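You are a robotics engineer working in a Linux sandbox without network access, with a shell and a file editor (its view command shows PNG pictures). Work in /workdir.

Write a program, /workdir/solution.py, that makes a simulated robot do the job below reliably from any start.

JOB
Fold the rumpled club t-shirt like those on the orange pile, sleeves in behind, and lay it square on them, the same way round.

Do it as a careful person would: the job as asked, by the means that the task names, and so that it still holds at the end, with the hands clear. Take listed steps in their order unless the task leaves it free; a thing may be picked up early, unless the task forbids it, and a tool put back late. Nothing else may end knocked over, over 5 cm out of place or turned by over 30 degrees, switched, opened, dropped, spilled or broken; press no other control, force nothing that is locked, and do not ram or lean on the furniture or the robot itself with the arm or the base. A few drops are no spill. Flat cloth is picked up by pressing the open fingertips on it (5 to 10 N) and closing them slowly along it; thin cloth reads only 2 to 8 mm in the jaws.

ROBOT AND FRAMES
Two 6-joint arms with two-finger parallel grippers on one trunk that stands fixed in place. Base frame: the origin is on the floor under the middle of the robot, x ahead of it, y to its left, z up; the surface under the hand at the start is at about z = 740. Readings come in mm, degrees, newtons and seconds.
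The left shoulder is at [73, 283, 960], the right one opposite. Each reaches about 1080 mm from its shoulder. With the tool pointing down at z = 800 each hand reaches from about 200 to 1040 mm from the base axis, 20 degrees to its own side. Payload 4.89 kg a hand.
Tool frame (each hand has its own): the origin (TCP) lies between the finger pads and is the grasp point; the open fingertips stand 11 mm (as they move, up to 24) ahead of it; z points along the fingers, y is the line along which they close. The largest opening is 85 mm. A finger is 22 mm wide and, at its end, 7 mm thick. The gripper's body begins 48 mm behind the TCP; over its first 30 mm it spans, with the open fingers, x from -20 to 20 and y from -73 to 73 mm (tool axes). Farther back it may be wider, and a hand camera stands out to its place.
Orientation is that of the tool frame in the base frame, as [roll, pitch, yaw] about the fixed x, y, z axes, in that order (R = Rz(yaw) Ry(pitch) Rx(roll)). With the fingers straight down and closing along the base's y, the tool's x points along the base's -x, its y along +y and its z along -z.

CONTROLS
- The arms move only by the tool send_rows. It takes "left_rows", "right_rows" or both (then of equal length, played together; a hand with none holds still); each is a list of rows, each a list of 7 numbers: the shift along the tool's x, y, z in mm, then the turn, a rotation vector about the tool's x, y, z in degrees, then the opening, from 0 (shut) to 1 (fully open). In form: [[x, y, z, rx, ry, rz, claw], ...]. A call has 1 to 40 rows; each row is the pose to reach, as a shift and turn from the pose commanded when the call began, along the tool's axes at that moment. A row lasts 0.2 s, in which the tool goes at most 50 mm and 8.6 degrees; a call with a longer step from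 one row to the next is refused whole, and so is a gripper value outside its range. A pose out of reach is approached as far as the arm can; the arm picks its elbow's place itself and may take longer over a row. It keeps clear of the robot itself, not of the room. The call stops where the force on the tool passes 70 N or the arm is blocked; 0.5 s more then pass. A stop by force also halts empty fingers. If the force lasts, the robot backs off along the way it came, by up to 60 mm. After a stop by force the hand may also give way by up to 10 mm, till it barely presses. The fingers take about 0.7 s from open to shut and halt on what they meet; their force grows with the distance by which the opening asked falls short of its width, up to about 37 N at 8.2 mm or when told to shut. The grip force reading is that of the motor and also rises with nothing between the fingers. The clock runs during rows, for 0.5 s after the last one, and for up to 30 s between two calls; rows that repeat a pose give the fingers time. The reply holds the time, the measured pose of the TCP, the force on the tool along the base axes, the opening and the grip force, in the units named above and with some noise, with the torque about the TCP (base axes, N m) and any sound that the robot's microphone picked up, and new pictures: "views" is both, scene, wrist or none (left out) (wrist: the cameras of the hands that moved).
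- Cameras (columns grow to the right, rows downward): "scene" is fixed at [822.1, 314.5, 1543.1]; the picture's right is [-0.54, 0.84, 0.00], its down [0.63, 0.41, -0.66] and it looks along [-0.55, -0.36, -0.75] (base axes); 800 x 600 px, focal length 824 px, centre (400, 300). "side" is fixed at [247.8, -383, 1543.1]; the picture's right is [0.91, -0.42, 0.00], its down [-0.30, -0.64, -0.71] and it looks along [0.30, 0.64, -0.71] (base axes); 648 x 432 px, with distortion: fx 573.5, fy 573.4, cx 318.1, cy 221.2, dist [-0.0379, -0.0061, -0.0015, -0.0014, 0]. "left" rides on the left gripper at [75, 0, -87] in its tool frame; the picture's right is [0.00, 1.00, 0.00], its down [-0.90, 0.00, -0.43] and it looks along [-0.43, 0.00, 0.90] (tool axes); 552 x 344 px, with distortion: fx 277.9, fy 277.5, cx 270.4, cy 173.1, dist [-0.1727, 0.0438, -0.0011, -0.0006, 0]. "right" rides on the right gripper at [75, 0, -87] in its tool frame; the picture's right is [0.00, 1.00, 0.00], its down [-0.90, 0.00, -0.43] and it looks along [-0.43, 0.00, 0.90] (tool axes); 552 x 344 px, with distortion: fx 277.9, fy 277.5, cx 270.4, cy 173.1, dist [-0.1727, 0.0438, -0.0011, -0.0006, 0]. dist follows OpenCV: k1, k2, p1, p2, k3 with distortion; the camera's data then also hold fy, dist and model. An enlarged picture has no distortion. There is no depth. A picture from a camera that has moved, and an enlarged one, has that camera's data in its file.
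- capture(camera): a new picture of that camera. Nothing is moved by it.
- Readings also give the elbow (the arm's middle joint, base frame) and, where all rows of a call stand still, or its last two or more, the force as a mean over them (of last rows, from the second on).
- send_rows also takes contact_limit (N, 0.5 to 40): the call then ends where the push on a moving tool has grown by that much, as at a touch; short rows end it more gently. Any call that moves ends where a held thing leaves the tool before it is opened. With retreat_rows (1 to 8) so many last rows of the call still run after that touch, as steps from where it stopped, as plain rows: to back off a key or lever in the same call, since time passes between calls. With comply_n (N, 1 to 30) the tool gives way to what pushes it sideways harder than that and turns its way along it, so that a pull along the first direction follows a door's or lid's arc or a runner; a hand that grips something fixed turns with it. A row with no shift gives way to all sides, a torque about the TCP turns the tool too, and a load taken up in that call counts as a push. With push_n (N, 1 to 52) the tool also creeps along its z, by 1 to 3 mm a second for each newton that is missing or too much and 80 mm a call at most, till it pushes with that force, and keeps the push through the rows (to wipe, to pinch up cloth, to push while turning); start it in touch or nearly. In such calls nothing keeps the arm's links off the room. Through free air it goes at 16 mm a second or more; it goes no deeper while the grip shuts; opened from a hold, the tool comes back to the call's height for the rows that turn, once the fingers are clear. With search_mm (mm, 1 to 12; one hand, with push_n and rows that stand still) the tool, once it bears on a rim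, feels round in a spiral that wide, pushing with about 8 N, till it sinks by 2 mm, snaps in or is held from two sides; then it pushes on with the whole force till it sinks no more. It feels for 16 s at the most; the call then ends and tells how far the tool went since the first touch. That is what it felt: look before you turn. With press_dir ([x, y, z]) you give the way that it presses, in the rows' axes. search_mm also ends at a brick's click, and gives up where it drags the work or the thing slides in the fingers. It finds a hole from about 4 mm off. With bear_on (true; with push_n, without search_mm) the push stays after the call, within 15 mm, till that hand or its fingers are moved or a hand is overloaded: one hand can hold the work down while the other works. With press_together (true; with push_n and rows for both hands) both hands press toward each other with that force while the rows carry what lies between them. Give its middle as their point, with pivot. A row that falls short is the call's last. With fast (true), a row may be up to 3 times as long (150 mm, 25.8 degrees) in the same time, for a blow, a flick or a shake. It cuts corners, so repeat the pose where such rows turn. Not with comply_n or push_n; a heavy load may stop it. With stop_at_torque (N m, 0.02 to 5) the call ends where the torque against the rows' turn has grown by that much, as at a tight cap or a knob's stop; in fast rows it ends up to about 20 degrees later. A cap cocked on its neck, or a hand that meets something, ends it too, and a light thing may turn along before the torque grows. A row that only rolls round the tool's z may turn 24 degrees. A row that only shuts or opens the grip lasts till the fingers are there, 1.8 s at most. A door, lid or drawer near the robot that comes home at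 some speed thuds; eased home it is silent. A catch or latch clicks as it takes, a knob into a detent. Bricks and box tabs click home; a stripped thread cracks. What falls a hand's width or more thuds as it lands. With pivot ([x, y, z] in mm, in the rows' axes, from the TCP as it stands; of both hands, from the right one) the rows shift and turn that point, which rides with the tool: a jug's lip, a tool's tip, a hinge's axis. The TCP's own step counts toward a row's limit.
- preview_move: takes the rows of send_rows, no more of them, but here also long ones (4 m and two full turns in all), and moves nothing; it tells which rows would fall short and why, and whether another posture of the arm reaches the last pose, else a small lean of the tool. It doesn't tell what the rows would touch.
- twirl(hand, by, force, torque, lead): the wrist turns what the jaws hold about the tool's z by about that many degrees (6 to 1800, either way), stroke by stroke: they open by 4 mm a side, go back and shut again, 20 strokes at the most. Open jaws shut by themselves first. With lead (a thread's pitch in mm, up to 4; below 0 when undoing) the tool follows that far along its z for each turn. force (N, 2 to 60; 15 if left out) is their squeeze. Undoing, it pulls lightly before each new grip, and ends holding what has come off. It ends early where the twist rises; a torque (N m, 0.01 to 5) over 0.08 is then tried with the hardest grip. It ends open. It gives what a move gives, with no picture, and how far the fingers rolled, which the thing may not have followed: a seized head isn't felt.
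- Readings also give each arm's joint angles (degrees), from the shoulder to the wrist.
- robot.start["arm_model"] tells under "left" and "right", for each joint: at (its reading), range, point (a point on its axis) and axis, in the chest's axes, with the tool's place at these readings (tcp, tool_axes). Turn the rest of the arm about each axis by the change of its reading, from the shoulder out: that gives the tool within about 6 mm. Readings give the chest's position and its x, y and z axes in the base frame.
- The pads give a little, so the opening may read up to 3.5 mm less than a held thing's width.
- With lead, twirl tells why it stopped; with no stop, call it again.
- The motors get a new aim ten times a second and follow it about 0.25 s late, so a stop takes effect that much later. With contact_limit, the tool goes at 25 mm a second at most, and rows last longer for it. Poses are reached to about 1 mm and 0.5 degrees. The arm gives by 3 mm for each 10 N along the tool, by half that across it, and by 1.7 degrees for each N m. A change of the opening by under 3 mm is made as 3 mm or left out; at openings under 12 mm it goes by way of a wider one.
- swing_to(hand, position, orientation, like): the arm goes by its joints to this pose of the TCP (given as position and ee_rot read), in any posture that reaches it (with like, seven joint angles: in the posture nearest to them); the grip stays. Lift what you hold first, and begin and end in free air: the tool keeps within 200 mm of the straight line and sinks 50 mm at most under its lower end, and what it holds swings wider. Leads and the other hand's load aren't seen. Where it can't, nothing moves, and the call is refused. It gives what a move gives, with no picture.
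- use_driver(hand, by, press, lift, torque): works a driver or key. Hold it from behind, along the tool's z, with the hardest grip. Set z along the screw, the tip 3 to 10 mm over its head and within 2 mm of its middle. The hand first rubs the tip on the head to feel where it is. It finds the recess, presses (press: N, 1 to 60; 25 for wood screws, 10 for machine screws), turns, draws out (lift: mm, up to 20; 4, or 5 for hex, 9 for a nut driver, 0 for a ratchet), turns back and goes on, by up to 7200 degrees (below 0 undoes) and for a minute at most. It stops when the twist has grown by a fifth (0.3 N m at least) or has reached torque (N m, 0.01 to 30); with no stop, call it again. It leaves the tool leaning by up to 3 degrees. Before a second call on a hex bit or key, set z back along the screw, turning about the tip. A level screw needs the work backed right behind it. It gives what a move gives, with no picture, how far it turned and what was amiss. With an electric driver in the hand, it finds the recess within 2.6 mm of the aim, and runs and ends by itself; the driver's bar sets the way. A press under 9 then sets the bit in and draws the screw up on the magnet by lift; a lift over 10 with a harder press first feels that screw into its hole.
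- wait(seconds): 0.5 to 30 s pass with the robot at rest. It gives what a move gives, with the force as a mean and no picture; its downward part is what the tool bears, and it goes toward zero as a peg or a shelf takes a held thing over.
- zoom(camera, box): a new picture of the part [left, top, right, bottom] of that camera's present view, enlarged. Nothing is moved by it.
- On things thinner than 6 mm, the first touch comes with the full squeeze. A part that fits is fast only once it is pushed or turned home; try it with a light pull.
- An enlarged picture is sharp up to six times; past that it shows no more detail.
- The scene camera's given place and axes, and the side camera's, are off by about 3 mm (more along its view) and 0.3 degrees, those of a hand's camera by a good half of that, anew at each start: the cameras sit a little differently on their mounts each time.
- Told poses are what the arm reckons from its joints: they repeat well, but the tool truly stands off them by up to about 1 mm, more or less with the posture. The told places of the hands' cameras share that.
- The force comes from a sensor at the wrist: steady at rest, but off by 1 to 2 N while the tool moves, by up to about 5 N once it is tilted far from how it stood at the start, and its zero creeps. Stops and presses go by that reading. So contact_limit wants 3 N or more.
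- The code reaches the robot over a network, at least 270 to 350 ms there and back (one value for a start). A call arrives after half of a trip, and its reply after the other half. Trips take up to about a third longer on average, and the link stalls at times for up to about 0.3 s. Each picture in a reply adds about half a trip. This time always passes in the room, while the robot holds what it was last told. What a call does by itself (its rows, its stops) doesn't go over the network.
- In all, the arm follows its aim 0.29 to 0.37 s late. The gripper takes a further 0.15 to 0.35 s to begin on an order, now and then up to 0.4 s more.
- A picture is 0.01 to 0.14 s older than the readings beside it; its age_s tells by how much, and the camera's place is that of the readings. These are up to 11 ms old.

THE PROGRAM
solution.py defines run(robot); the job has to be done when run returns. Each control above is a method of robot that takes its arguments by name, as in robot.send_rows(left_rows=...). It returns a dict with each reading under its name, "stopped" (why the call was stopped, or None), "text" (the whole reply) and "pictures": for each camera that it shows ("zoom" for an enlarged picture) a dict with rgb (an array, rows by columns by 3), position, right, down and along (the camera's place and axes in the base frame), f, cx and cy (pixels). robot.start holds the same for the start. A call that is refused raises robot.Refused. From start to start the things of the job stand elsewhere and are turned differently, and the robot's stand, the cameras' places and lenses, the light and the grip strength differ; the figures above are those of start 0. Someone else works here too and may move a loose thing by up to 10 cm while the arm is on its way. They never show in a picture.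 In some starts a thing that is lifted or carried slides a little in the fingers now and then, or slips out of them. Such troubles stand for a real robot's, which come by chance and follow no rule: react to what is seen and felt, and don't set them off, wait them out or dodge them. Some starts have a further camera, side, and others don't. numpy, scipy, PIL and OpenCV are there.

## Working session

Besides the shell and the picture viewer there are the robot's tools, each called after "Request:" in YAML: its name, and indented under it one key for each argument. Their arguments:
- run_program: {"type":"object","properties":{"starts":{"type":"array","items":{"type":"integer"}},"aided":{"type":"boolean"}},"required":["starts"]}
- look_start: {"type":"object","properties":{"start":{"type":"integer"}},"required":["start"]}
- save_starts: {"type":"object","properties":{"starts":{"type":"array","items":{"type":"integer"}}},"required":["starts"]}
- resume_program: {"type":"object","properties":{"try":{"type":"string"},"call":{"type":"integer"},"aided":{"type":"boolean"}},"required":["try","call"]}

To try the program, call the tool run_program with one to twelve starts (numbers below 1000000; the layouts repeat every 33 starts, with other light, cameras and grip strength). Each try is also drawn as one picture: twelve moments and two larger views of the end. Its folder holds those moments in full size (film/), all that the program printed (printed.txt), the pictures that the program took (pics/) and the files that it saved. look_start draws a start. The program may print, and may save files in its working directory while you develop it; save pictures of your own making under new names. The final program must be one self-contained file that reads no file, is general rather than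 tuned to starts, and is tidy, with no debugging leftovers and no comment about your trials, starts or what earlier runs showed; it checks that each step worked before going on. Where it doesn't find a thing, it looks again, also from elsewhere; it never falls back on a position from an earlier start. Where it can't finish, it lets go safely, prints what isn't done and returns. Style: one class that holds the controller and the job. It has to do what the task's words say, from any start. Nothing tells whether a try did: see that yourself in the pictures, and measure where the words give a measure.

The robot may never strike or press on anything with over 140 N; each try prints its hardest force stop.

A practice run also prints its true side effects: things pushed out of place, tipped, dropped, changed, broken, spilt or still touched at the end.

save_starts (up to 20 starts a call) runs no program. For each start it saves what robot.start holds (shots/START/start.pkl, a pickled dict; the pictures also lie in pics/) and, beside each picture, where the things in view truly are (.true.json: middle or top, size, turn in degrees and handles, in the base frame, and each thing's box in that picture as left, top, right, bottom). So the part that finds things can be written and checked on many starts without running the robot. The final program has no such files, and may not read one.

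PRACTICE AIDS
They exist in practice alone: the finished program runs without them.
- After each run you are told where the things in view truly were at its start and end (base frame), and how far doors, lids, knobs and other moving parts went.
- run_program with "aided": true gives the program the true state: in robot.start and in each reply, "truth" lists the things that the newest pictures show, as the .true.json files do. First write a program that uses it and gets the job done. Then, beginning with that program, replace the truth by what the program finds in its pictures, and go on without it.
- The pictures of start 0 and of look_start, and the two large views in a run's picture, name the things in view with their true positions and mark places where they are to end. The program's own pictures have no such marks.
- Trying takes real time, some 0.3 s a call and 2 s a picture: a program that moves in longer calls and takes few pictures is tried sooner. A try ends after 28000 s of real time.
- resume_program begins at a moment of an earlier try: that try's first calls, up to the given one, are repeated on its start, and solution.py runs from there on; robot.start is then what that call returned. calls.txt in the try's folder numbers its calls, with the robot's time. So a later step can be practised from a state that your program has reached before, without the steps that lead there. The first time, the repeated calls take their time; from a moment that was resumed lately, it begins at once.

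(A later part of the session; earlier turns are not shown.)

```bash
cd /workdir/dev; sed -n 790,1125p main.py
```

```text
            self.hang_and_lay(length, 580, {"left": -90, "right": 90}, shake=True)
        else:
            self.draw_out(*grips)

    def draw_out(self, hand):
        """Lifts what one hand holds and lays it out in a line, away from the pile."""
        self.tries["hem"], self.frame = 0, None
        side, now = HANDS[self.lead], self.pose(hand)
        start = complex(self.place().real + 170, side * max(-150, (side * self.rim(self.pile).imag).max() + 120))
        self.move({hand: [self.drawn_in(hand, make_pose(point_of(now), max(now[2], TABLE + 480), now[3]))]})
        for first, last in ((0, 420), (100, 460), (200, 500), (0, 320), (0, 220), (0, 120)):
            path = {hand: [make_pose(start + 1j * side * first, TABLE + 480, now[3]),
                           make_pose(start + 1j * side * last, TABLE + 40, now[3])]}
            if self.can_follow(path):
                break
        self.move(path)
        self.whereabouts = start + 1j * side * (first + last) / 2
        self.let_go({hand: 1j * side})

    def lift_off(self):
        """Takes the shirt off the pile by its middle and lays it on the table again."""
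        patch = self.see_pile(self.pile.middle, self.pile_top)
        middle = patch.outline.mean() if patch else self.pile.middle
        spot = middle + 15 * complex(*self.rng.uniform(-1, 1, 2))
        self.pinch({self.aid: self.grip(spot + 25j * self.pile.axis, 1j * self.pile.axis, 50, 0j, self.pile_top + 40)})
        self.draw_out(self.aid)

    def hem_corners(self, shirt, run, turn_over):
        """Each hand's corner of the hem, with the ways along the hem and into the cloth."""
        line, corners = shirt.outline, {}
        for hand, end in zip(("left", "right") if turn_over else ("right", "left"), (1, -1)):
            corner, onward = line[run[::end][[0, 22]]]
            along = unit(onward - corner)
            corners[hand] = corner, along, 1j * end * along
        return corners

    def spread_by_hem(self, corners):
        """Takes the hem's corners and lays the shirt out; False if the hands cannot."""
        grips = {hand: self.corner_grip(hand, *corner) for hand, corner in corners.items()}
        if not (unit(grips["left"].spot - grips["right"].spot).imag > -0.4 and self.can_pinch(grips)
                and self.lay_start(LENGTH - 20, HEM / 2 - 15, {"left": -90, "right": 90})):
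            return False
        self.tries["hem"] += 1
        self.pinch(grips)
        self.hang_and_lay(LENGTH - 20, HEM, shake=self.tries["hem"] > 2)
        return True

    def corner_grip(self, hand, corner, along, inward):
        """A grip on a corner of the hem, swept from whichever side the hand can take it."""
        options = [self.grip(corner + 17 * along + 22 * inward, inward),
                   self.grip(corner + 22 * (along + inward), unit(along + inward)),
                   self.grip(corner + 22 * along + 17 * inward, along)]
        return next((grip for grip in options if self.stance(hand, grip) is not None), options[0])

    def drag(self, shirt, way, distance):
        """Pulls the shirt along the table by the middle of its leading edge."""
        middle = point_of(np.argwhere(shirt.mask).mean(axis=0)) + shirt.view.corner
        ahead = self.edge(1j * (shirt.outline - middle) / way, 0)[0]
        self.pinch({self.lead: self.grip(middle + way * (ahead - 24), -way, 42)})
        self.move({self.lead: [self.shifted(self.lead, 10 * way, 10), self.shifted(self.lead, distance * way, 10)]}, 25)
        self.whereabouts += distance * way
        self.let_go({self.lead: way})

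    # --------------------------------------------------------------- folding

    @staticmethod
    def flip(start, goal, lean, end_z, flatness=0.8, count=9):
        """Poses that turn the held cloth over like a page, onto the goal."""
        end = make_pose(goal, end_z, start[3], lean)
        angles = np.linspace(0, np.pi, count + 1)[1:]
        poses = start + np.outer((1 - np.cos(angles)) / 2, end - start)
        poses[:, 2] += flatness * abs(goal - point_of(start)) / 2 * np.sin(angles)
        poses[:, 4:6] = np.linspace(start[4:6], end[4:6], count + 1)[1:]
        poses[:, 6] = 0
        return list(poses)

    def flap(self, shirt):
        """Grips on the hem and the sleeve of a side that still lies beyond its fold."""
        frame = self.frame
        local = (shirt.outline - frame.origin) / frame.axis
        sides = sorted((1, -1), key=lambda s: (1j * s * frame.axis).imag * HANDS[self.lead])
        for side, shoulder_taper in zip(sides, SHOULDER_TAPERS):
            parts = ((np.arange(28, 70, 5.0), 0, self.pile.width / 2 - HEM_TAPER, 16),
                     (np.arange(345, 400, 5.0), 370, self.pile.width / 2 - shoulder_taper, -8))
            grips = []
            for stations, liked, fold, further in parts:
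                out, opposite = (self.edge(points, stations) for points in (local, local.conj())[::side])
                if side == sides[1]:        # make up for where the first fold came to lie
                    fold += np.clip(0.7 * (fold - np.median(opposite)), -8, 8)
                best = (out - 0.3 * abs(stations - liked)).argmax()
                for aside in np.arange(out[best] - 20, fold + 14, -8):
                    grip = self.grip(frame.origin + frame.axis * complex(stations[best], side * aside),
                                     -1j * side * frame.axis, 36)
                    grip.goal = grip.spot + 2 * (aside - fold) * grip.sweep
                    grip.goal_alone = grip.goal + further * grip.sweep      # a fold made by one hand runs askew
                    if self.stance(self.lead, grip) is not None:
                        grips.append(grip)
                        break
            if grips:
                return grips
        return []

    def fold_flap(self, flap):
        """Folds a side, with its sleeve, onto the shirt's back; only its first part if two hands cannot."""
        if not flap:
            raise RuntimeError("the shirt's side is out of reach")
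        self.tries["flap"] += 1
        grips = dict(zip((self.lead, self.aid), flap))

        def flips(starts, leans):
            return {hand: self.flip(starts[hand], grip.goal, lean * grip.sweep, TABLE + 11)
                    for (hand, grip), lean in zip(grips.items(), leans)}

        def works(leans):
            return self.can_follow({hand: self.descents(stances)[hand] + path
                                    for hand, path in flips(stances, leans).items()})

        stances = len(grips) == 2 and self.stances(grips)
        leans = stances and next(filter(works, ((30, 30), (10, 30), (30, 10), (10, 10))), None)
        if not leans:
            grips, leans = {self.lead: flap[0]}, (30,)
            flap[0].goal = flap[0].goal_alone
        self.pinch(grips)
        self.move(flips({hand: self.pose(hand) for hand in grips}, leans))
        self.let_go(dict.fromkeys(grips, flap[0].sweep), 26)

    def lies_in_frame(self, shirt):
        """Whether the middle of the shirt still lies where it was spread, back up."""
        frame = self.frame
        middle = np.arange(20, LENGTH - 50, 10.0)[:, None] + 1j * np.arange(-50, 51, 10.0)
        along = ((shirt.outline - frame.origin) / frame.axis).real
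        return (shirt.logo is None and along.min() > -30 and along.max() < frame.length + 30
                and self.sample(shirt.view, shirt.mask, frame.origin + frame.axis * middle).mean() > 0.97)

    def fold_in_half(self, shirt, strip):
        """Turns the collar's half of the strip over onto the hem's half."""
        local = (shirt.outline - strip.middle) / strip.axis
        hem, collar = -strip.length / 2, local.real.max()
        left, right = self.edge(local, collar - 55)[0], -self.edge(local.conj(), collar - 55)[0]
        half = np.clip((left - right) / 2 - 4, 68, 77)
        grips, goals = {}, {}
        for hand, side in HANDS.items():
            aside = side * np.sign(strip.axis.real) * half
            shoulder = (left + right) / 2 + aside
            spot = self.edge(1j * local, -shoulder)[0] - 33
            grips[hand] = self.grip(strip.middle + strip.axis * complex(spot, shoulder), -strip.axis, 50,
                                    3 * strip.axis + 0.35j * side * (77 - half))
            goals[hand] = strip.middle + strip.axis * complex(hem + collar - spot - 14, aside)
        for pull in np.arange(0, max(strip.middle.real - self.near_edge - 80, 1), 10) * strip.axis:
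            if self.reaches({hand: [make_pose(goal + pull, TABLE + 60, 0)] for hand, goal in goals.items()}, 2):
                break
        self.pinch(grips)
        if pull:
            self.move({hand: [self.shifted(hand, shift, 14) for shift in (10 * strip.axis, pull)]
                       for hand in HANDS}, 25)
        self.move({hand: self.flip(self.pose(hand), goals[hand] + pull, -10 * strip.axis, TABLE + 22, 0.6, 18)
                   for hand in HANDS})
        self.check_hold(HANDS)
        self.whereabouts = strip.middle + pull - strip.axis * strip.length / 4
        self.let_go(dict.fromkeys(HANDS, -strip.axis))

    def take_by_crease(self, shirt, packet):
        """Pinches both ends of the crease through all layers; returns how far along the packet they are held."""
        local = (shirt.outline - packet.middle) / packet.axis
        stations = np.arange(20, 45, 5.0) - packet.length / 2
        left, right = self.edge(local, stations).min(), -self.edge(local.conj(), stations).min()
        asides = (left + right) / 2 + np.array([1, -1]) * max((left - right) / 2 - 20, 74)
        crease = -self.edge(-1j * local, asides)
        held = crease.max() + 31 + 5 * self.tries["bite"]
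        self.pinch({hand: self.grip(packet.middle + packet.axis * complex(held, aside), packet.axis,
                                    held - crease.min() + 21) for hand, aside in zip(HANDS, asides)})
        if min(map(self.thickness, HANDS)) < 3.3 and self.tries["bite"] < 2:
            self.tries["bite"] += 1
            raise RuntimeError("the crease is not held through all its layers")
        return held

    def swing_out(self, beyond):
        """Swings the hanging packet back and forth once, so that its end comes down this far beyond the hands."""
        sway = capped(-0.9 * beyond, 45)
        steps = (1, -10), (2, -20), (1, -20), (0, -20), (0, -55), (0, -100), (0.5, -120)
        self.play({hand: [self.shifted(hand, back * sway, rise) for back, rise in steps] for hand in HANDS})

    def stack(self, shirt, packet):
        """Takes the folded shirt by its crease and lays it on the pile."""
        held = self.take_by_crease(shirt, packet)
        self.tries["stack"] += 1
        middle, way, half, yaws = self.held_pair()
        pile, top, hang = self.pile, self.pile_top, packet.length
        off = (middle - packet.middle) / packet.axis
        ahead = pile.axis * way / packet.axis

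        def over_pile(along, height):
            return pile.middle + pile.axis * complex(along - 7, off.imag), top + height, ahead, -6

        for forward in range(140, -160, -20):
            peel = [(middle + 0.4 * forward * way, TABLE + 90, way, -6), (middle + forward * way, TABLE + 210, way, -6),
                    (middle + forward * way, top + hang + 30, way, -6)]
            if self.reaches(self.abreast(peel, half, yaws)):
                break
        for far in np.arange(hang / 2 + 18, 0, -5):
            if self.reaches(self.abreast([over_pile(far, hang + 30)], half, yaws), MOST_LEAN_ALOFT):
                break
        self.move(self.abreast(peel + 3 * [over_pile(far, hang + 30)], half, yaws), 35)
        self.check_hold(HANDS)
        lay = [over_pile(min(far, hang / 2 + 3), hang - 19), over_pile(held + 12, 30), over_pile(held - 6, 13)]
        if far < hang / 2 - 12:
            self.swing_out((hang / 2 + 3 - far) * pile.axis)
            del lay[0]
        self.move(self.abreast(lay, half, yaws), 25)
        self.let_go(dict.fromkeys(HANDS, -0.3 * pile.axis), 42)

    # --------------------------------------------------------------- the job

    def like_the_others(self, packet):
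        """Whether the folded shirt has about the width of those on the pile, and shows its print."""
        return (-20 - self.tries["toss"] < packet.width - self.pile.width < 20
                and packet.print_area > 0.6 * self.pile.print_area)

    def lies_square(self):
        """Whether the folded shirt lies on the pile, print up, edge to edge and the same way round."""
        pile, slack = self.pile, min(self.tries["stack"] - 1, 3)
        height = self.print_height(pile.middle, self.pile_top + 25)
        patch = self.see_pile(pile.middle, self.pile_top + 12)
        box = patch and self.as_packet(patch)
        if not box or height is None:
            return False
        local = (patch.outline - pile.middle) / pile.axis
        beyond = max(abs(local.real).max() - pile.length / 2, abs(local.imag).max() - pile.width / 2)
        larger = max(np.ptp(local.real) - pile.length, np.ptp(local.imag) - pile.width)
        return (8 < height - self.pile_top < 50 and beyond < 23 + slack and larger < 30 + slack
                and box.sticks_out < 13 + slack and abs(box.logo - pile.logo) < 28 + slack
                and (box.axis / pile.axis).real > 0.99)

    def spread(self, shirt):
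        """Takes the next step toward the shirt lying flat on its front, hem far; once it does, folds a side."""
        self.frame = None
        bodies = filter(None, (self.body(shirt, run) for run in self.straight_edges(shirt)))
        body = min(bodies, key=lambda found: found.flaw, default=None)
        stitched, face_up = self.stitched_edge(shirt), shirt.logo is not None
        flat = body and body.length > 0.8 * LENGTH and (body.flaw < 3 or np.isin(body.run, stitched).mean() > 0.5)
        hem_far, sideways = body and body.axis.real < -0.9, flat and abs(body.axis.imag) > 0.7
        to_edge = shirt.outline.real.min() - self.near_edge
        if to_edge < 12 and not sideways:
            overhang = max(0, LENGTH - body.length) if body else 60
            self.drag(shirt, -body.axis if hem_far else 1 + 0j, 36 - to_edge + overhang)
            return
        right_way = flat and hem_far and not face_up
        flaw = body.flaw if right_way and body.collar_out else np.inf
        hem = body.run if flat else stitched
        if flaw > 1 and hem is not None and self.tries["hem"] < (2 if right_way else 3):
            for turn_over in (face_up,) if flat else (face_up, not face_up):
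                if self.spread_by_hem(self.hem_corners(shirt, hem, turn_over)):
                    return
        if flaw < min(1.25 + 0.06 * self.tries["toss"], 1.8):
            self.frame = body
            self.tries.update(hem=0, flap=0, bite=0)
            self.fold_flap(self.flap(shirt))
        elif right_way:
            self.toss(shirt, -1)
        elif flat:
            self.toss(shirt, -1j * HANDS[self.lead], 410 if sideways else 470)
        else:
            self.toss(shirt)

    def advance(self):
        """Looks at the shirt and takes the next step; returns True when the job is done."""
        shirt = self.look()
        packet = shirt and self.frame and self.as_packet(shirt)
        if shirt is None and self.tries["stack"] and self.lies_square():
            return True
        if shirt is None and self.pile_bare:
            raise RuntimeError("the shirt is not in view")
        if shirt is None:
            self.lift_off()
        elif self.troubles > 2:
            self.toss(shirt)
        elif packet and self.like_the_others(packet):
            self.stack(shirt, packet)
            if self.lies_square():
                return True
            if self.reading["t"] > TIME_LIMIT - 400:
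                raise TimeoutError("it lies there, but not as neatly as the others")
            self.lift_off()
        elif self.frame and self.lies_in_frame(shirt):
            flap = self.flap(shirt)
            if flap and self.tries["flap"] < 7:
                self.fold_flap(flap)
            else:
                self.fold_in_half(shirt, self.fit_box(shirt.outline, self.frame.axis))
        else:
            self.spread(shirt)
        return False

    def put_down(self):
        """Lays what the hands still hold aloft back on the table."""
        holding = [hand for hand in HANDS if self.holds(hand) and self.pose(hand)[2] > TABLE + 80]
        if len(holding) == 1:
            other = next(hand for hand in HANDS if hand not in holding)
            self.play({other: [self.shifted(other, opening=40)] * 2})
            self.move({other: [self.drawn_in(other, self.shifted(other, 40j * HANDS[other], 60)), self.parked(other)]})
            self.draw_out(*holding)
        elif holding:
            _, _, half, yaws = self.held_pair()
            self.whereabouts = self.place() + 190
            self.move(self.abreast([(self.whereabouts - 100, TABLE + 480, 1, 0),
                                    (self.whereabouts + 100, TABLE + 40, 1, 0)], half, yaws))

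    def recover(self):
        """Frees the hands after a step went wrong, and takes them clear."""
        for step in (self.put_down, lambda: self.let_go(dict.fromkeys(HANDS, 0j), 45),
                     lambda: self.move({hand: [self.parked(hand)] for hand in HANDS})):
            with suppress(RuntimeError, self.robot.Refused):
                step()

    def work(self):
        try:
            self.survey()
            while self.reading["t"] < TIME_LIMIT:
                try:
                    if self.advance():
                        print("The shirt lies folded on the pile.")
                        return
                    self.troubles = 0
                except (RuntimeError, self.robot.Refused) as trouble:
                    print(f"Trying again: {trouble}.")
                    self.troubles += 1
                    self.recover()
                    if self.troubles > 8:
                        raise
            raise TimeoutError("time ran out")
        except (RuntimeError, TimeoutError, self.robot.Refused) as trouble:
            print(f"Not done: the shirt is not folded neatly on the pile ({trouble}).")


def run(robot):
    ShirtFolder(robot).work()
```

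```bash
cd /workdir/dev; ls ../runs | grep 027; cat ../runs/027_start32/printed.txt; tail -80 ../runs/027_start32/calls.txt | cut -c1-150; python3 rp.py 027 32,55,57,58,59,62,63,165,170,174,178,182 4 450 end 200
```

```text
027_start165
027_start170
027_start174
027_start178
027_start182
027_start32
027_start55
027_start57
027_start58
027_start59
027_start62
027_start63
Trying again: a hand cannot reach its goal.
Trying again: a hand cannot reach its goal.
Trying again: a hand cannot reach its goal.
Trying again: a hand cannot reach its goal.
Trying again: a hand cannot reach its goal.
Trying again: a hand cannot reach its goal.
Trying again: a hand cannot reach its goal.
Trying again: a hand cannot reach its goal.
Trying again: a hand cannot reach its goal.
Not done: the shirt is not folded neatly on the pile (a hand cannot reach its goal).
307 349.9 s send_rows
308 350.2 s zoom
309 350.8 s preview_move
310 353.9 s send_rows
311 354.2 s zoom
312 354.7 s preview_move
313 356.7 s send_rows
314 357.0 s zoom
315 359.0 s send_rows
316 359.3 s preview_move
317 361.1 s send_rows
318 361.4 s preview_move
319 363.5 s send_rows
320 363.9 s zoom
321 364.4 s zoom
322 364.9 s zoom
323 365.3 s zoom
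324 365.8 s zoom
325 366.3 s zoom
326 366.8 s preview_move
327 368.4 s send_rows
328 368.7 s zoom
329 369.3 s preview_move
330 371.4 s send_rows
331 371.7 s zoom
332 372.2 s preview_move
333 374.4 s send_rows
334 374.8 s zoom
335 375.3 s preview_move
336 378.0 s send_rows
337 378.3 s zoom
338 380.4 s send_rows
339 380.7 s preview_move
340 383.4 s send_rows
341 383.8 s preview_move
342 385.9 s send_rows
343 386.2 s zoom
344 386.7 s zoom
345 387.2 s zoom
346 387.7 s zoom
347 388.1 s zoom
348 388.6 s zoom
349 389.1 s preview_move
350 390.8 s send_rows
351 391.2 s zoom
352 391.7 s preview_move
353 394.6 s send_rows
354 394.9 s zoom
355 395.4 s preview_move
356 397.8 s send_rows
357 398.1 s zoom
358 398.6 s preview_move
359 400.5 s send_rows
360 400.8 s zoom
361 402.8 s send_rows
362 403.1 s preview_move
363 405.1 s send_rows
364 405.4 s preview_move
365 407.5 s send_rows
366 407.8 s zoom
367 408.3 s zoom
368 408.8 s zoom
369 409.3 s zoom
370 409.8 s zoom
371 410.2 s zoom
372 410.8 s preview_move
373 413.3 s send_rows
374 413.7 s zoom
375 414.2 s preview_move
376 417.1 s send_rows
377 417.4 s zoom
378 417.9 s preview_move
379 420.3 s send_rows
380 420.6 s zoom
381 421.1 s preview_move
382 422.9 s send_rows
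383 423.2 s zoom
384 425.2 s send_rows
385 425.5 s preview_move
386 427.3 s send_rows
```

View /workdir/pics/a.png

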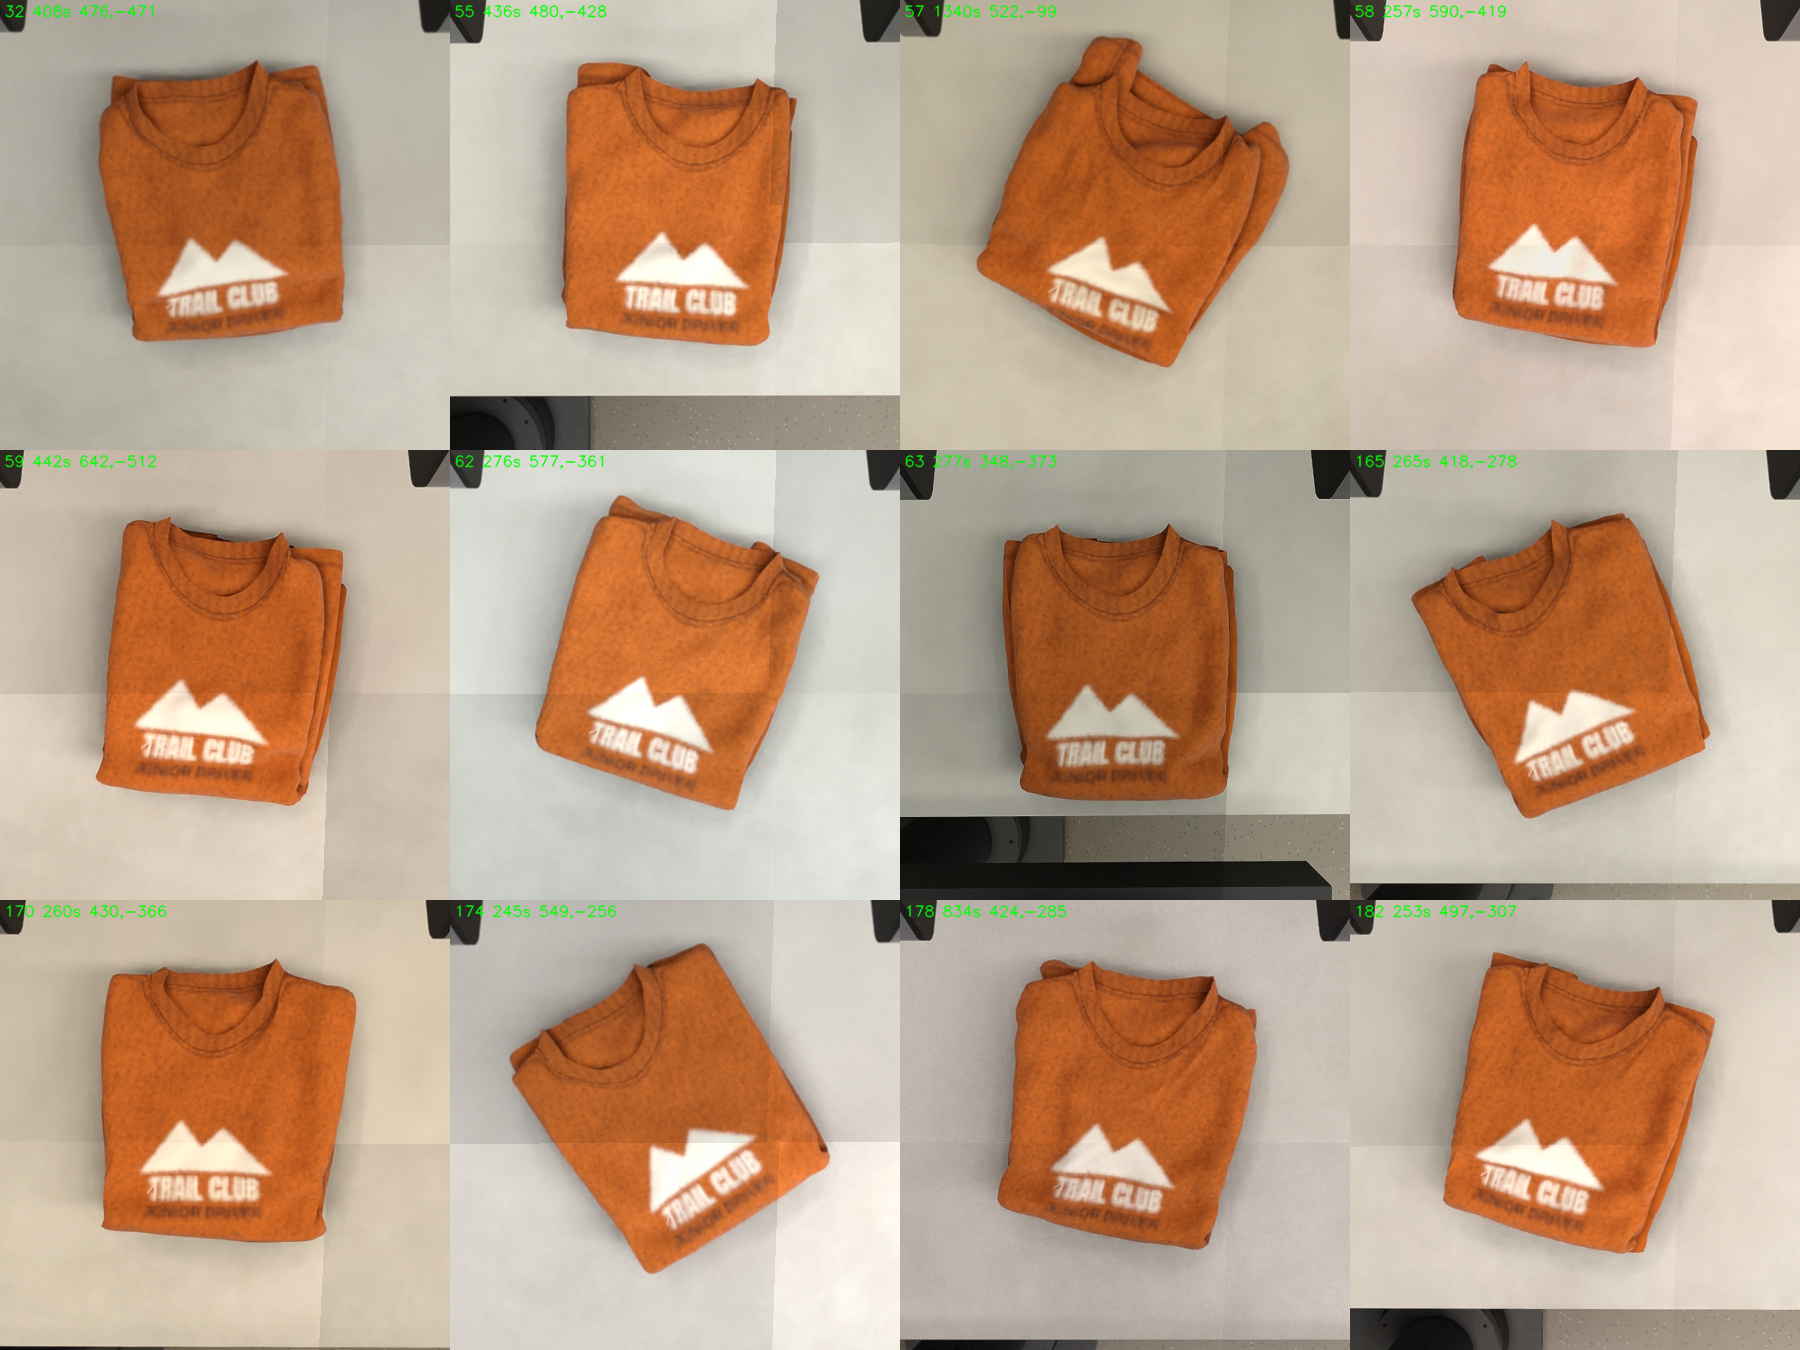

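```bash
cd /workdir/dev; ls ../runs/027_start32; grep -v -e zoom -e preview ../runs/027_start32/calls.txt | sed -n 1,200p | tr '\n' ';' | cut -c1-4000; cat mock.py; cat x4.py; cat devtail.py; cat build.sh
```

```text
calls.txt
film
film.png
pics
printed.txt
solution.py
1 1.9 s send_rows;3 5.0 s send_rows;7 8.9 s send_rows;14 13.5 s send_rows;26 21.8 s send_rows;29 24.4 s send_rows;32 26.9 s send_rows;43 35.3 s send_rows;46 37.3 s send_rows;47 40.6 s send_rows;48 44.7 s send_rows;49 46.9 s send_rows;52 52.0 s send_rows;54 59.2 s send_rows;57 62.3 s send_rows;59 67.4 s send_rows;60 69.2 s send_rows;62 71.5 s send_rows;64 75.3 s send_rows;72 80.1 s send_rows;82 87.6 s send_rows;85 89.7 s send_rows;86 92.9 s send_rows;87 95.9 s send_rows;88 98.2 s send_rows;91 102.6 s send_rows;93 104.7 s send_rows;96 110.2 s send_rows;97 112.0 s send_rows;99 114.1 s send_rows;101 118.4 s send_rows;115 127.7 s send_rows;118 129.8 s send_rows;119 133.0 s send_rows;120 136.7 s send_rows;121 139.6 s send_rows;123 142.8 s send_rows;124 144.6 s send_rows;126 147.1 s send_rows;128 151.2 s send_rows;140 160.9 s send_rows;143 163.0 s send_rows;144 166.3 s send_rows;145 170.0 s send_rows;146 172.3 s send_rows;148 176.2 s send_rows;149 178.0 s send_rows;151 180.6 s send_rows;153 184.1 s send_rows;164 193.2 s send_rows;167 195.3 s send_rows;168 198.6 s send_rows;169 202.2 s send_rows;171 207.2 s send_rows;172 209.0 s send_rows;174 211.1 s send_rows;176 215.2 s send_rows;187 223.5 s send_rows;190 225.6 s send_rows;191 228.8 s send_rows;192 232.4 s send_rows;194 239.4 s send_rows;196 243.7 s send_rows;197 245.6 s send_rows;199 247.4 s send_rows;200 249.2 s send_rows;202 251.2 s send_rows;204 256.6 s send_rows;212 262.4 s send_rows;215 265.5 s send_rows;218 268.5 s send_rows;221 271.1 s send_rows;223 273.4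 s send_rows;225 275.9 s send_rows;227 277.6 s send_rows;235 282.4 s send_rows;238 285.4 s send_rows;241 288.4 s send_rows;244 292.0 s send_rows;246 294.4 s send_rows;248 297.5 s send_rows;250 300.0 s send_rows;258 304.8 s send_rows;261 307.8 s send_rows;264 310.8 s send_rows;267 313.6 s send_rows;269 315.9 s send_rows;271 318.1 s send_rows;273 320.5 s send_rows;281 325.2 s send_rows;284 329.2 s send_rows;287 332.3 s send_rows;290 334.9 s send_rows;292 337.2 s send_rows;294 339.5 s send_rows;296 341.9 s send_rows;304 346.9 s send_rows;307 349.9 s send_rows;310 353.9 s send_rows;313 356.7 s send_rows;315 359.0 s send_rows;317 361.1 s send_rows;319 363.5 s send_rows;327 368.4 s send_rows;330 371.4 s send_rows;333 374.4 s send_rows;336 378.0 s send_rows;338 380.4 s send_rows;340 383.4 s send_rows;342 385.9 s send_rows;350 390.8 s send_rows;353 394.6 s send_rows;356 397.8 s send_rows;359 400.5 s send_rows;361 402.8 s send_rows;363 405.1 s send_rows;365 407.5 s send_rows;373 413.3 s send_rows;376 417.1 s send_rows;379 420.3 s send_rows;382 422.9 s send_rows;384 425.2 s send_rows;386 427.3 s send_rows;
import sys,traceback
from util import *
from main import *
import main,main_v2,os
LAY=json.load(open('layouts.json'))
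NEAR={2:360,8:260,11:260,19:260,4:310,17:310,18:360,15:460}
FLAT=np.array([167j,287+177j,290+225j,392+268j,445+147j,487+56j,474,487-56j,445-147j,392-268j,290-225j,287-177j,-167j])
HEAP=np.array([445+110j,425+85j,430+20j,430-50j,470-108j,500-80j,560-85j,604-62j,590-20j,570+40j,520+85j,475+80j])-(500-5j)
class Mock:
    class Refused(Exception): pass
    def __init__(s,k):
        s.start=pickle.load(open(f'../shots/{k}/start.pkl','rb')); L=LAY[str(k)]; s.k=k
        s.near=NEAR.get(k,210) if k<20 else L['near']; s.left=L['left']; s.pile=complex(*L['pile']); s.pa=turn(L['yaw']+90)
        s.poly=HEAP+complex(*L['heap']); s.logo=None; s.t=0; s.stitch=None
        s.p={h:np.array(s.start[h+'_position'],float) for h in HANDS}; s.R={h:Rotation.from_euler('xyz',s.start[h+'_ee_rot'],degrees=True) for h in HANDS}
        s.c={h:1. for h in HANDS}; s.nz=0; s.awake=0; s.maxlean=0; s.top=781; s.off=0; s.np=0; s.G=main_v2.ShirtFolder(s)
    def send_rows(s,contact_limit=None,push_n=None,fast=False,**rows):
        stopped=None; out={}
        for key,rs in rows.items():
            h=key[:-5]; rs=np.array(rs); assert len(rs)<=40
            if contact_limit==8: rs=rs[:4]; stopped='the push grew by as much as was asked'
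            if contact_limit==3.5: rs=rs[:1]*[.3,.3,.3,0,0,0,1]; stopped='the push grew by as much as was asked'
            full=np.vstack([np.zeros(7),rs]); m=3 if fast else 1
            d=np.linalg.norm(np.diff(full[:,:3],axis=0),axis=1).max(); Q=Rotation.from_rotvec(full[:,3:6],degrees=True)
            a=np.degrees((Q[:-1].inv()*Q[1:]).magnitude()).max()
            assert d<=50*m and a<=8.6*m,(d,a)
            RR=s.R[h]*Q; PP=s.p[h]+s.R[h].apply(full[:,:3])
            cam=(PP+RR.apply([95,0,-80]))[:,2].min()
            if cam<790: print('   camera low',h,round(cam),np.round(PP[-1]))
            s.maxlean=max(s.maxlean,np.degrees(np.arccos(-RR.apply([0,0,1])[:,2].min().clip(-1,1))),np.degrees(np.arccos(-RR.apply([0,0,1])[:,2].max().clip(-1,1))))
            s.p[h]=PP[-1]; s.R[h]=RR[-1]; s.c[h]=rs[-1,6]; n=len(rs)
        s.t+=n*.2+1
        if any(s.c[h]==0 or s.p[h][2]<880 for h in HANDS): s.awake+=n*.2+1
        for h in HANDS:
            out.update({h+'_position':s.p[h].tolist(),h+'_ee_rot':s.R[h].as_euler('xyz',degrees=True).tolist(),h+'_width':max(s.c[h]*85,5 if s.t>3 else 0),h+'_gripper_force':30,h+'_force':[0,0,0]})
        return dict(out,t=s.t,stopped=stopped)
    def preview_move(s,**rows):
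        s.t+=.4; s.np+=1; n=len(next(iter(rows.values()))); P={}
        for h in HANDS:
            rs=np.array(rows.get(h+'_rows',np.zeros((n,7)))); assert len(rs)<=40
            assert np.linalg.norm(np.diff(np.vstack([np.zeros(7),rs])[:,:3],axis=0),axis=1).sum()<4000
            RR=s.R[h]*Rotation.from_rotvec(rs[:,3:6],degrees=True); PP=s.p[h]+s.R[h].apply(rs[:,:3]); up=RR.apply([0,0,-1])
            lean=turn(heading(up[:,0]+1j*up[:,1]))*np.degrees(np.arccos(up[:,2].clip(-1,1)))
            P[h]=np.c_[PP-24*up,np.zeros(n),lean.real,lean.imag,np.zeros(n)]
        return {'text':'every row is in reach' if s.G.gaps(P).min()>30 else 'would fall short: other arm'}
    def zoom(s,camera,box):
        s.nz+=1; s.t+=.5
        R=s.R[camera]; eye=s.p[camera]+R.apply([75,0,-87]); ax=R.apply([[0,1,0],[-.903,0,-.43],[-.43,0,.903]])
        k=552/(box[2]-box[0]); f=270*k; cx=(270-box[0])*k; cy=(173-box[1])*k
        assert box[0]>=0 and box[1]>=0 and box[2]<=552 and box[3]<=344
        def px(pts,z):
            q=(np.c_[pts.real,pts.imag,np.full(len(pts),z)]-eye)@ax.T; q[:,2]=np.maximum(q[:,2],20)
            return np.round(np.c_[f*q[:,0]/q[:,2]+cx,f*q[:,1]/q[:,2]+cy]*16).astype(np.int32)
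        im=np.full((347,552,3),(100,92,80),np.uint8); fill=lambda p,z,c:cv2.fillPoly(im,[px(p,z)],c,cv2.LINE_AA,4)
        sq=np.array([1+1j,-1+1j,-1-1j,1-1j]); rect=lambda a,b:sq.real*a+1j*sq.imag*b
        fill(complex(s.near+360,s.left-700)+rect(360,700),740,(180,176,170))
        if s.poly is not None: fill(s.poly,746,(170,78,25))
        if s.logo is not None: fill(s.logo+rect(36,36),750,(220,220,210))
        if s.stitch is not None: cv2.polylines(im,[px(s.stitch,746)],False,(130,55,20),3,cv2.LINE_AA,4)
        fill(s.pile+s.pa*rect(115,102),781,(170,78,25)); fill(s.pile+s.off+s.pa*rect(115,102),s.top,(170,78,25)); fill(s.pile+s.off+s.pa*(rect(35,55)-60),s.top,(220,220,210))
        return {'pictures':{'zoom':dict(rgb=im,position=eye,right=ax[0],down=ax[1],along=ax[2],f=f,cx=cx,cy=cy)}}
class D(ShirtFolder):
    def ev(s,*a): s.events.append(' '.join(map(str,a)))
    def hang_and_lay(s,length,widest,yaws=None,**k):
        super().hang_and_lay(length,widest,yaws,**k); m=s.robot; e=s.whereabouts+length/2+20
        if yaws: m.poly=e-np.array([0+130j,180+190j,370+190j,380-140j,250-200j,0-130j]); m.logo=None; m.stitch=e-np.array([356+190j,366-140j]); s.ev('toss',round(e.real))
        else: m.poly=e-FLAT; m.stitch=None; s.ev('hem',round(e.real))
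    def drag(s,shirt,way,distance):
        super().drag(shirt,way,distance); m=s.robot; m.poly=m.poly+way*distance; s.ev('drag',round(distance))
        if m.stitch is not None: m.stitch=m.stitch+way*distance
    def pinch(s,g): super().pinch(g); s.g=getattr(s,'g',[])+list(g.items())
    def fold_flap(s,flap):
        s.g=[]; super().fold_flap(flap); m=s.robot; l=(m.poly-s.frame.origin)/s.frame.axis
        for _,g in s.g:
            q=(g.spot-s.frame.origin)/s.frame.axis
            sel=(np.sign(l.imag)==np.sign(q.imag))&((l.real>200)==(q.real>200)); l[sel]=l[sel].real+1j*l[sel].imag.clip(-98,98)
        m.poly=s.frame.origin+s.frame.axis*l; s.ev('flap',''.join(h[0] for h,_ in s.g),round(abs(s.g[-1][1].lean)))
    def fold_in_half(s,shirt,strip):
        super().fold_in_half(shirt,strip); m=s.robot; s.ev('half',round(s.whereabouts.real))
        m.poly=s.whereabouts+strip.axis*np.array([118+97j,-118+97j,-118-97j,118-97j]); m.logo=s.whereabouts+strip.axis*60
    def stack(s,*p,**k):
        super().stack(*p,**k); m=s.robot; m.poly=m.logo=None; s.ev('stack'); m.top=805; m.off=40j if os.environ.get('FAIL') and s.tries['stack']==1 else 0
    def draw_out(s,hand):
        super().draw_out(hand); m=s.robot; m.poly=HEAP+s.whereabouts; m.top=781; m.off=0; m.logo=m.stitch=None; s.ev('draw',hand[0],np.round(s.whereabouts))
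    def recover(s):
        s.ev('TROUBLE',sys.exc_info()[1]); s.n=getattr(s,'n',0)+1
        if s.n>1: print(''.join(traceback.format_exc(limit=-2))); raise KeyboardInterrupt
        super().recover()
for k in map(int,sys.argv[1:]):
    m=Mock(k); d=D(m); d.events=[]
    try: d.work()
    except KeyboardInterrupt: pass
    print(k,'place',np.round(d.place()),'t',round(m.t),'previews',m.np,'lean',round(m.maxlean),d.events,flush=True)


def run(robot):
    class X(Dev):
        def check_hold(s, hands):
            pass

        def take_by_crease(s, shirt, packet):
            grips = {h: s.grip(packet.middle + complex(-85, 74 * HANDS[h]), 1 + 0j, 52) for h in HANDS}
            s.move(s.descents(s.stances(grips), [130]))
            s.play({h: [s.shifted(h, opening=0)] for h in HANDS})
            return -85

        def play(s, rows, **o):
            if "push_n" in o:
                o = {}
            if o.get("contact_limit") == 8:
                rows = {h: r[:2] for h, r in rows.items()}
                o = {}
            try:
                super().play(rows, **o)
            finally:
                s.log("    joints", *[np.round(s.reading[h + "_joint angles"]).astype(int).tolist() for h in HANDS])
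    d = X(robot)
    d.survey()
    d.log("=====")
    if d.pile.middle.real < 450:
        try:
            d.stack(None, SimpleNamespace(middle=666 + 200j, axis=1 + 0j, length=233))
        except RuntimeError as e:
            d.log("ERR", e)
            d.recover()
        for i in range(1):
            try:
                d.print_height(d.pile.middle, d.pile_top + 25)
            except RuntimeError as e:
                d.log("ERR", e, d.reading["text"][:400])
                d.recover()
    else:
        for x, y, half in ((375, 330, 68), (380, 420, 72)):
            grips = {h: d.grip(complex(x, y + half * HANDS[h]), 1 + 0j, 50, -3 + .35j * (77 - half) * HANDS[h], 775) for h in HANDS}
            try:
                d.pinch(grips)
                d.let_go(dict.fromkeys(HANDS, -1))
            except RuntimeError as e:
                d.log("ERR", e)
                d.recover()
    print(open("log.txt").read().split("=====")[1][-300:])


class Dev(ShirtFolder):
    def __init__(self, robot):
        super().__init__(robot)
        self.logf = open("log.txt", "w")
        self.n = 0
        self.truth = {}
        self.events = []
        outer = self

        class Wrap:
            Refused = robot.Refused
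            start = robot.start

            def send_rows(s, **k):
                outer.calls += 1
                return robot.send_rows(**k)

            def wait(s, **k):
                outer.calls += 1
                outer.ev("WAIT")
                return robot.wait(**k)

            def preview_move(s, **k):
                outer.calls += 1
                r = robot.preview_move(**k)
                if "fall short" in r["text"]:
                    outer.log("   preview", r["text"].replace("\n", " ")[:260])
                return r

            def zoom(s, **k):
                outer.calls += 1
                r = robot.zoom(**k)
                tr = r.get("truth")
                if tr:
                    things = tr["things"] if isinstance(tr, dict) else tr
                    outer.truth = things
                return r
        self.calls = 0
        self.robot = Wrap()
        self.tag = None

    def log(self, *a):
        print(f"[{self.calls} {self.reading['t']:.0f}]", *a, file=self.logf, flush=True)

    def ev(self, *a):
        self.events.append(" ".join(map(str, a)))
        self.log("EVENT", *a)

    def play(self, rows, **options):
        try:
            super().play(rows, **options)
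        finally:
            r = self.reading
            self.log("  play", len(next(iter(rows.values()))), options or "", (r.get("stopped") or "")[:60],
                     *[f"| {h[0]} {np.round(self.pose(h)[:6]).astype(int).tolist()} w{r[h + '_width']:.1f} g{r[h + '_gripper_force']:.0f} F{np.round(r[h + '_force']).astype(int).tolist()}" for h in rows])

    def keep(self, view, tag, z=None):
        import pickle
        self.n += 1
        cv2.imwrite(f"v{self.n:02d}_{tag}.png", view.image[..., ::-1])
        pickle.dump(dict(corner=view.corner, eye=view.eye, seen=np.packbits(view.seen), shape=view.seen.shape, truth=self.truth, z=z,
                         pile=self.pile, frame=self.frame, near=self.near_edge, top=self.pile_top), open(f"v{self.n:02d}_{tag}.pkl", "wb"))

    def chart(self, hand, middle, z, region=None, half=520):
        self.last_view = super().chart(hand, middle, z, region, half)
        if self.tag:
            self.keep(self.last_view, self.tag, z)
        return self.last_view

    def brief(self):
        return [{k: v for k, v in t.items() if k not in ("box", "corners", "size", "tilt")} for t in self.truth]

    def follow_pile(self):
        super().follow_pile()
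        box = self.pile
        self.log("pile", self.pile_bare, np.round(box.middle, 1), round(heading(box.axis), 1), round(box.length), round(box.width), box.print_area, round(self.pile_top, 1),
                 [(t["centre"], t.get("yaw")) for t in self.truth if t["name"].startswith("folded")])

    def measure_pile(self, middle):
        self.tag = "pile"
        ok = super().measure_pile(middle)
        self.tag = None
        return ok

    def print_height(self, middle, z):
        h = super().print_height(middle, z)
        self.log("print height", h)
        return h

    def look(self):
        shirt = super().look()
        self.keep(self.last_view, "shirt")
        self.log("LOOK", self.n, shirt and (int(shirt.area), shirt.whole, shirt.logo), [t for t in self.brief() if not t["name"].startswith("folded")])
        if shirt:
            bodies = [b for b in (self.body(shirt, run) for run in self.straight_edges(shirt)) if b]
            b = min(bodies, key=lambda b: b.flaw, default=None)
            p = self.as_packet(shirt)
            self.log("  body", b and (round(float(b.flaw), 2), round(b.length), round(heading(b.axis)), bool(b.collar_out)), "packet", p and (round(p.length), round(p.width), round(p.sticks_out)),
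                     "edge", round(shirt.outline.real.min() - self.near_edge))
        return shirt

    def lies_square(self):
        self.tag = "end"
        r = super().lies_square()
        self.tag = None
        self.ev("square", bool(r))
        self.log("END", r, self.brief())
        return r

    def hang_and_lay(self, length, widest, yaws=None, shake=False):
        if yaws is None:
            self.ev("hem")
        super().hang_and_lay(length, widest, yaws, shake)

    def recover(self):
        import sys
        self.ev("TROUBLE", sys.exc_info()[1])
        super().recover()

    def advance(self):
        if len(self.events) >= MOST_EVENTS or sum(e.startswith("TROUBLE") for e in self.events) > 4:
            self.look()
            raise KeyboardInterrupt
        return super().advance()


def traced(name):
    def method(self, *a, **k):
        self.ev(name + ({-1: "_near", -1j: "_side"}[a[1]] if name == "toss" and len(a) > 1 else ""))
        return getattr(ShirtFolder, name)(self, *a, **k)
    setattr(Dev, name, method)


for _name in ("toss", "drag", "fold_flap", "fold_in_half", "stack", "draw_out", "lift_off"):
    traced(_name)
MOST_EVENTS = 30
KEYS = {0:(529,328),1:(590,268),2:(548,456),3:(607,138),4:(630,282),5:(526,192),6:(530,309),7:(542,321),8:(535,166),9:(502,451),10:(455,387),11:(536,164),12:(578,276),13:(590,251),14:(532,386),15:(456,469),16:(659,319),17:(601,428),18:(495,548),19:(622,249)}
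Runner = Dev


def run(robot):
    p = robot.start["left_position"]
    d = Runner(robot)
    d.k = min(KEYS, key=lambda k: abs(KEYS[k][0]-p[0]) + abs(KEYS[k][1]-p[1]))
    try:
        d.work()
    except KeyboardInterrupt:
        pass
    finally:
        print(d.k, " ".join(e.replace("spread_by_", "").replace("fold_", "") for e in d.events))
#!/bin/bash
cat main.py devtail.py $1 > ../solution.py
```

Request:
save_starts:
  starts: [32]

```text
shots/32: start.pkl, pics/000_scene.true.json, pics/000_right.true.json, pics/000_left.true.json, pics/000_side.true.json
```

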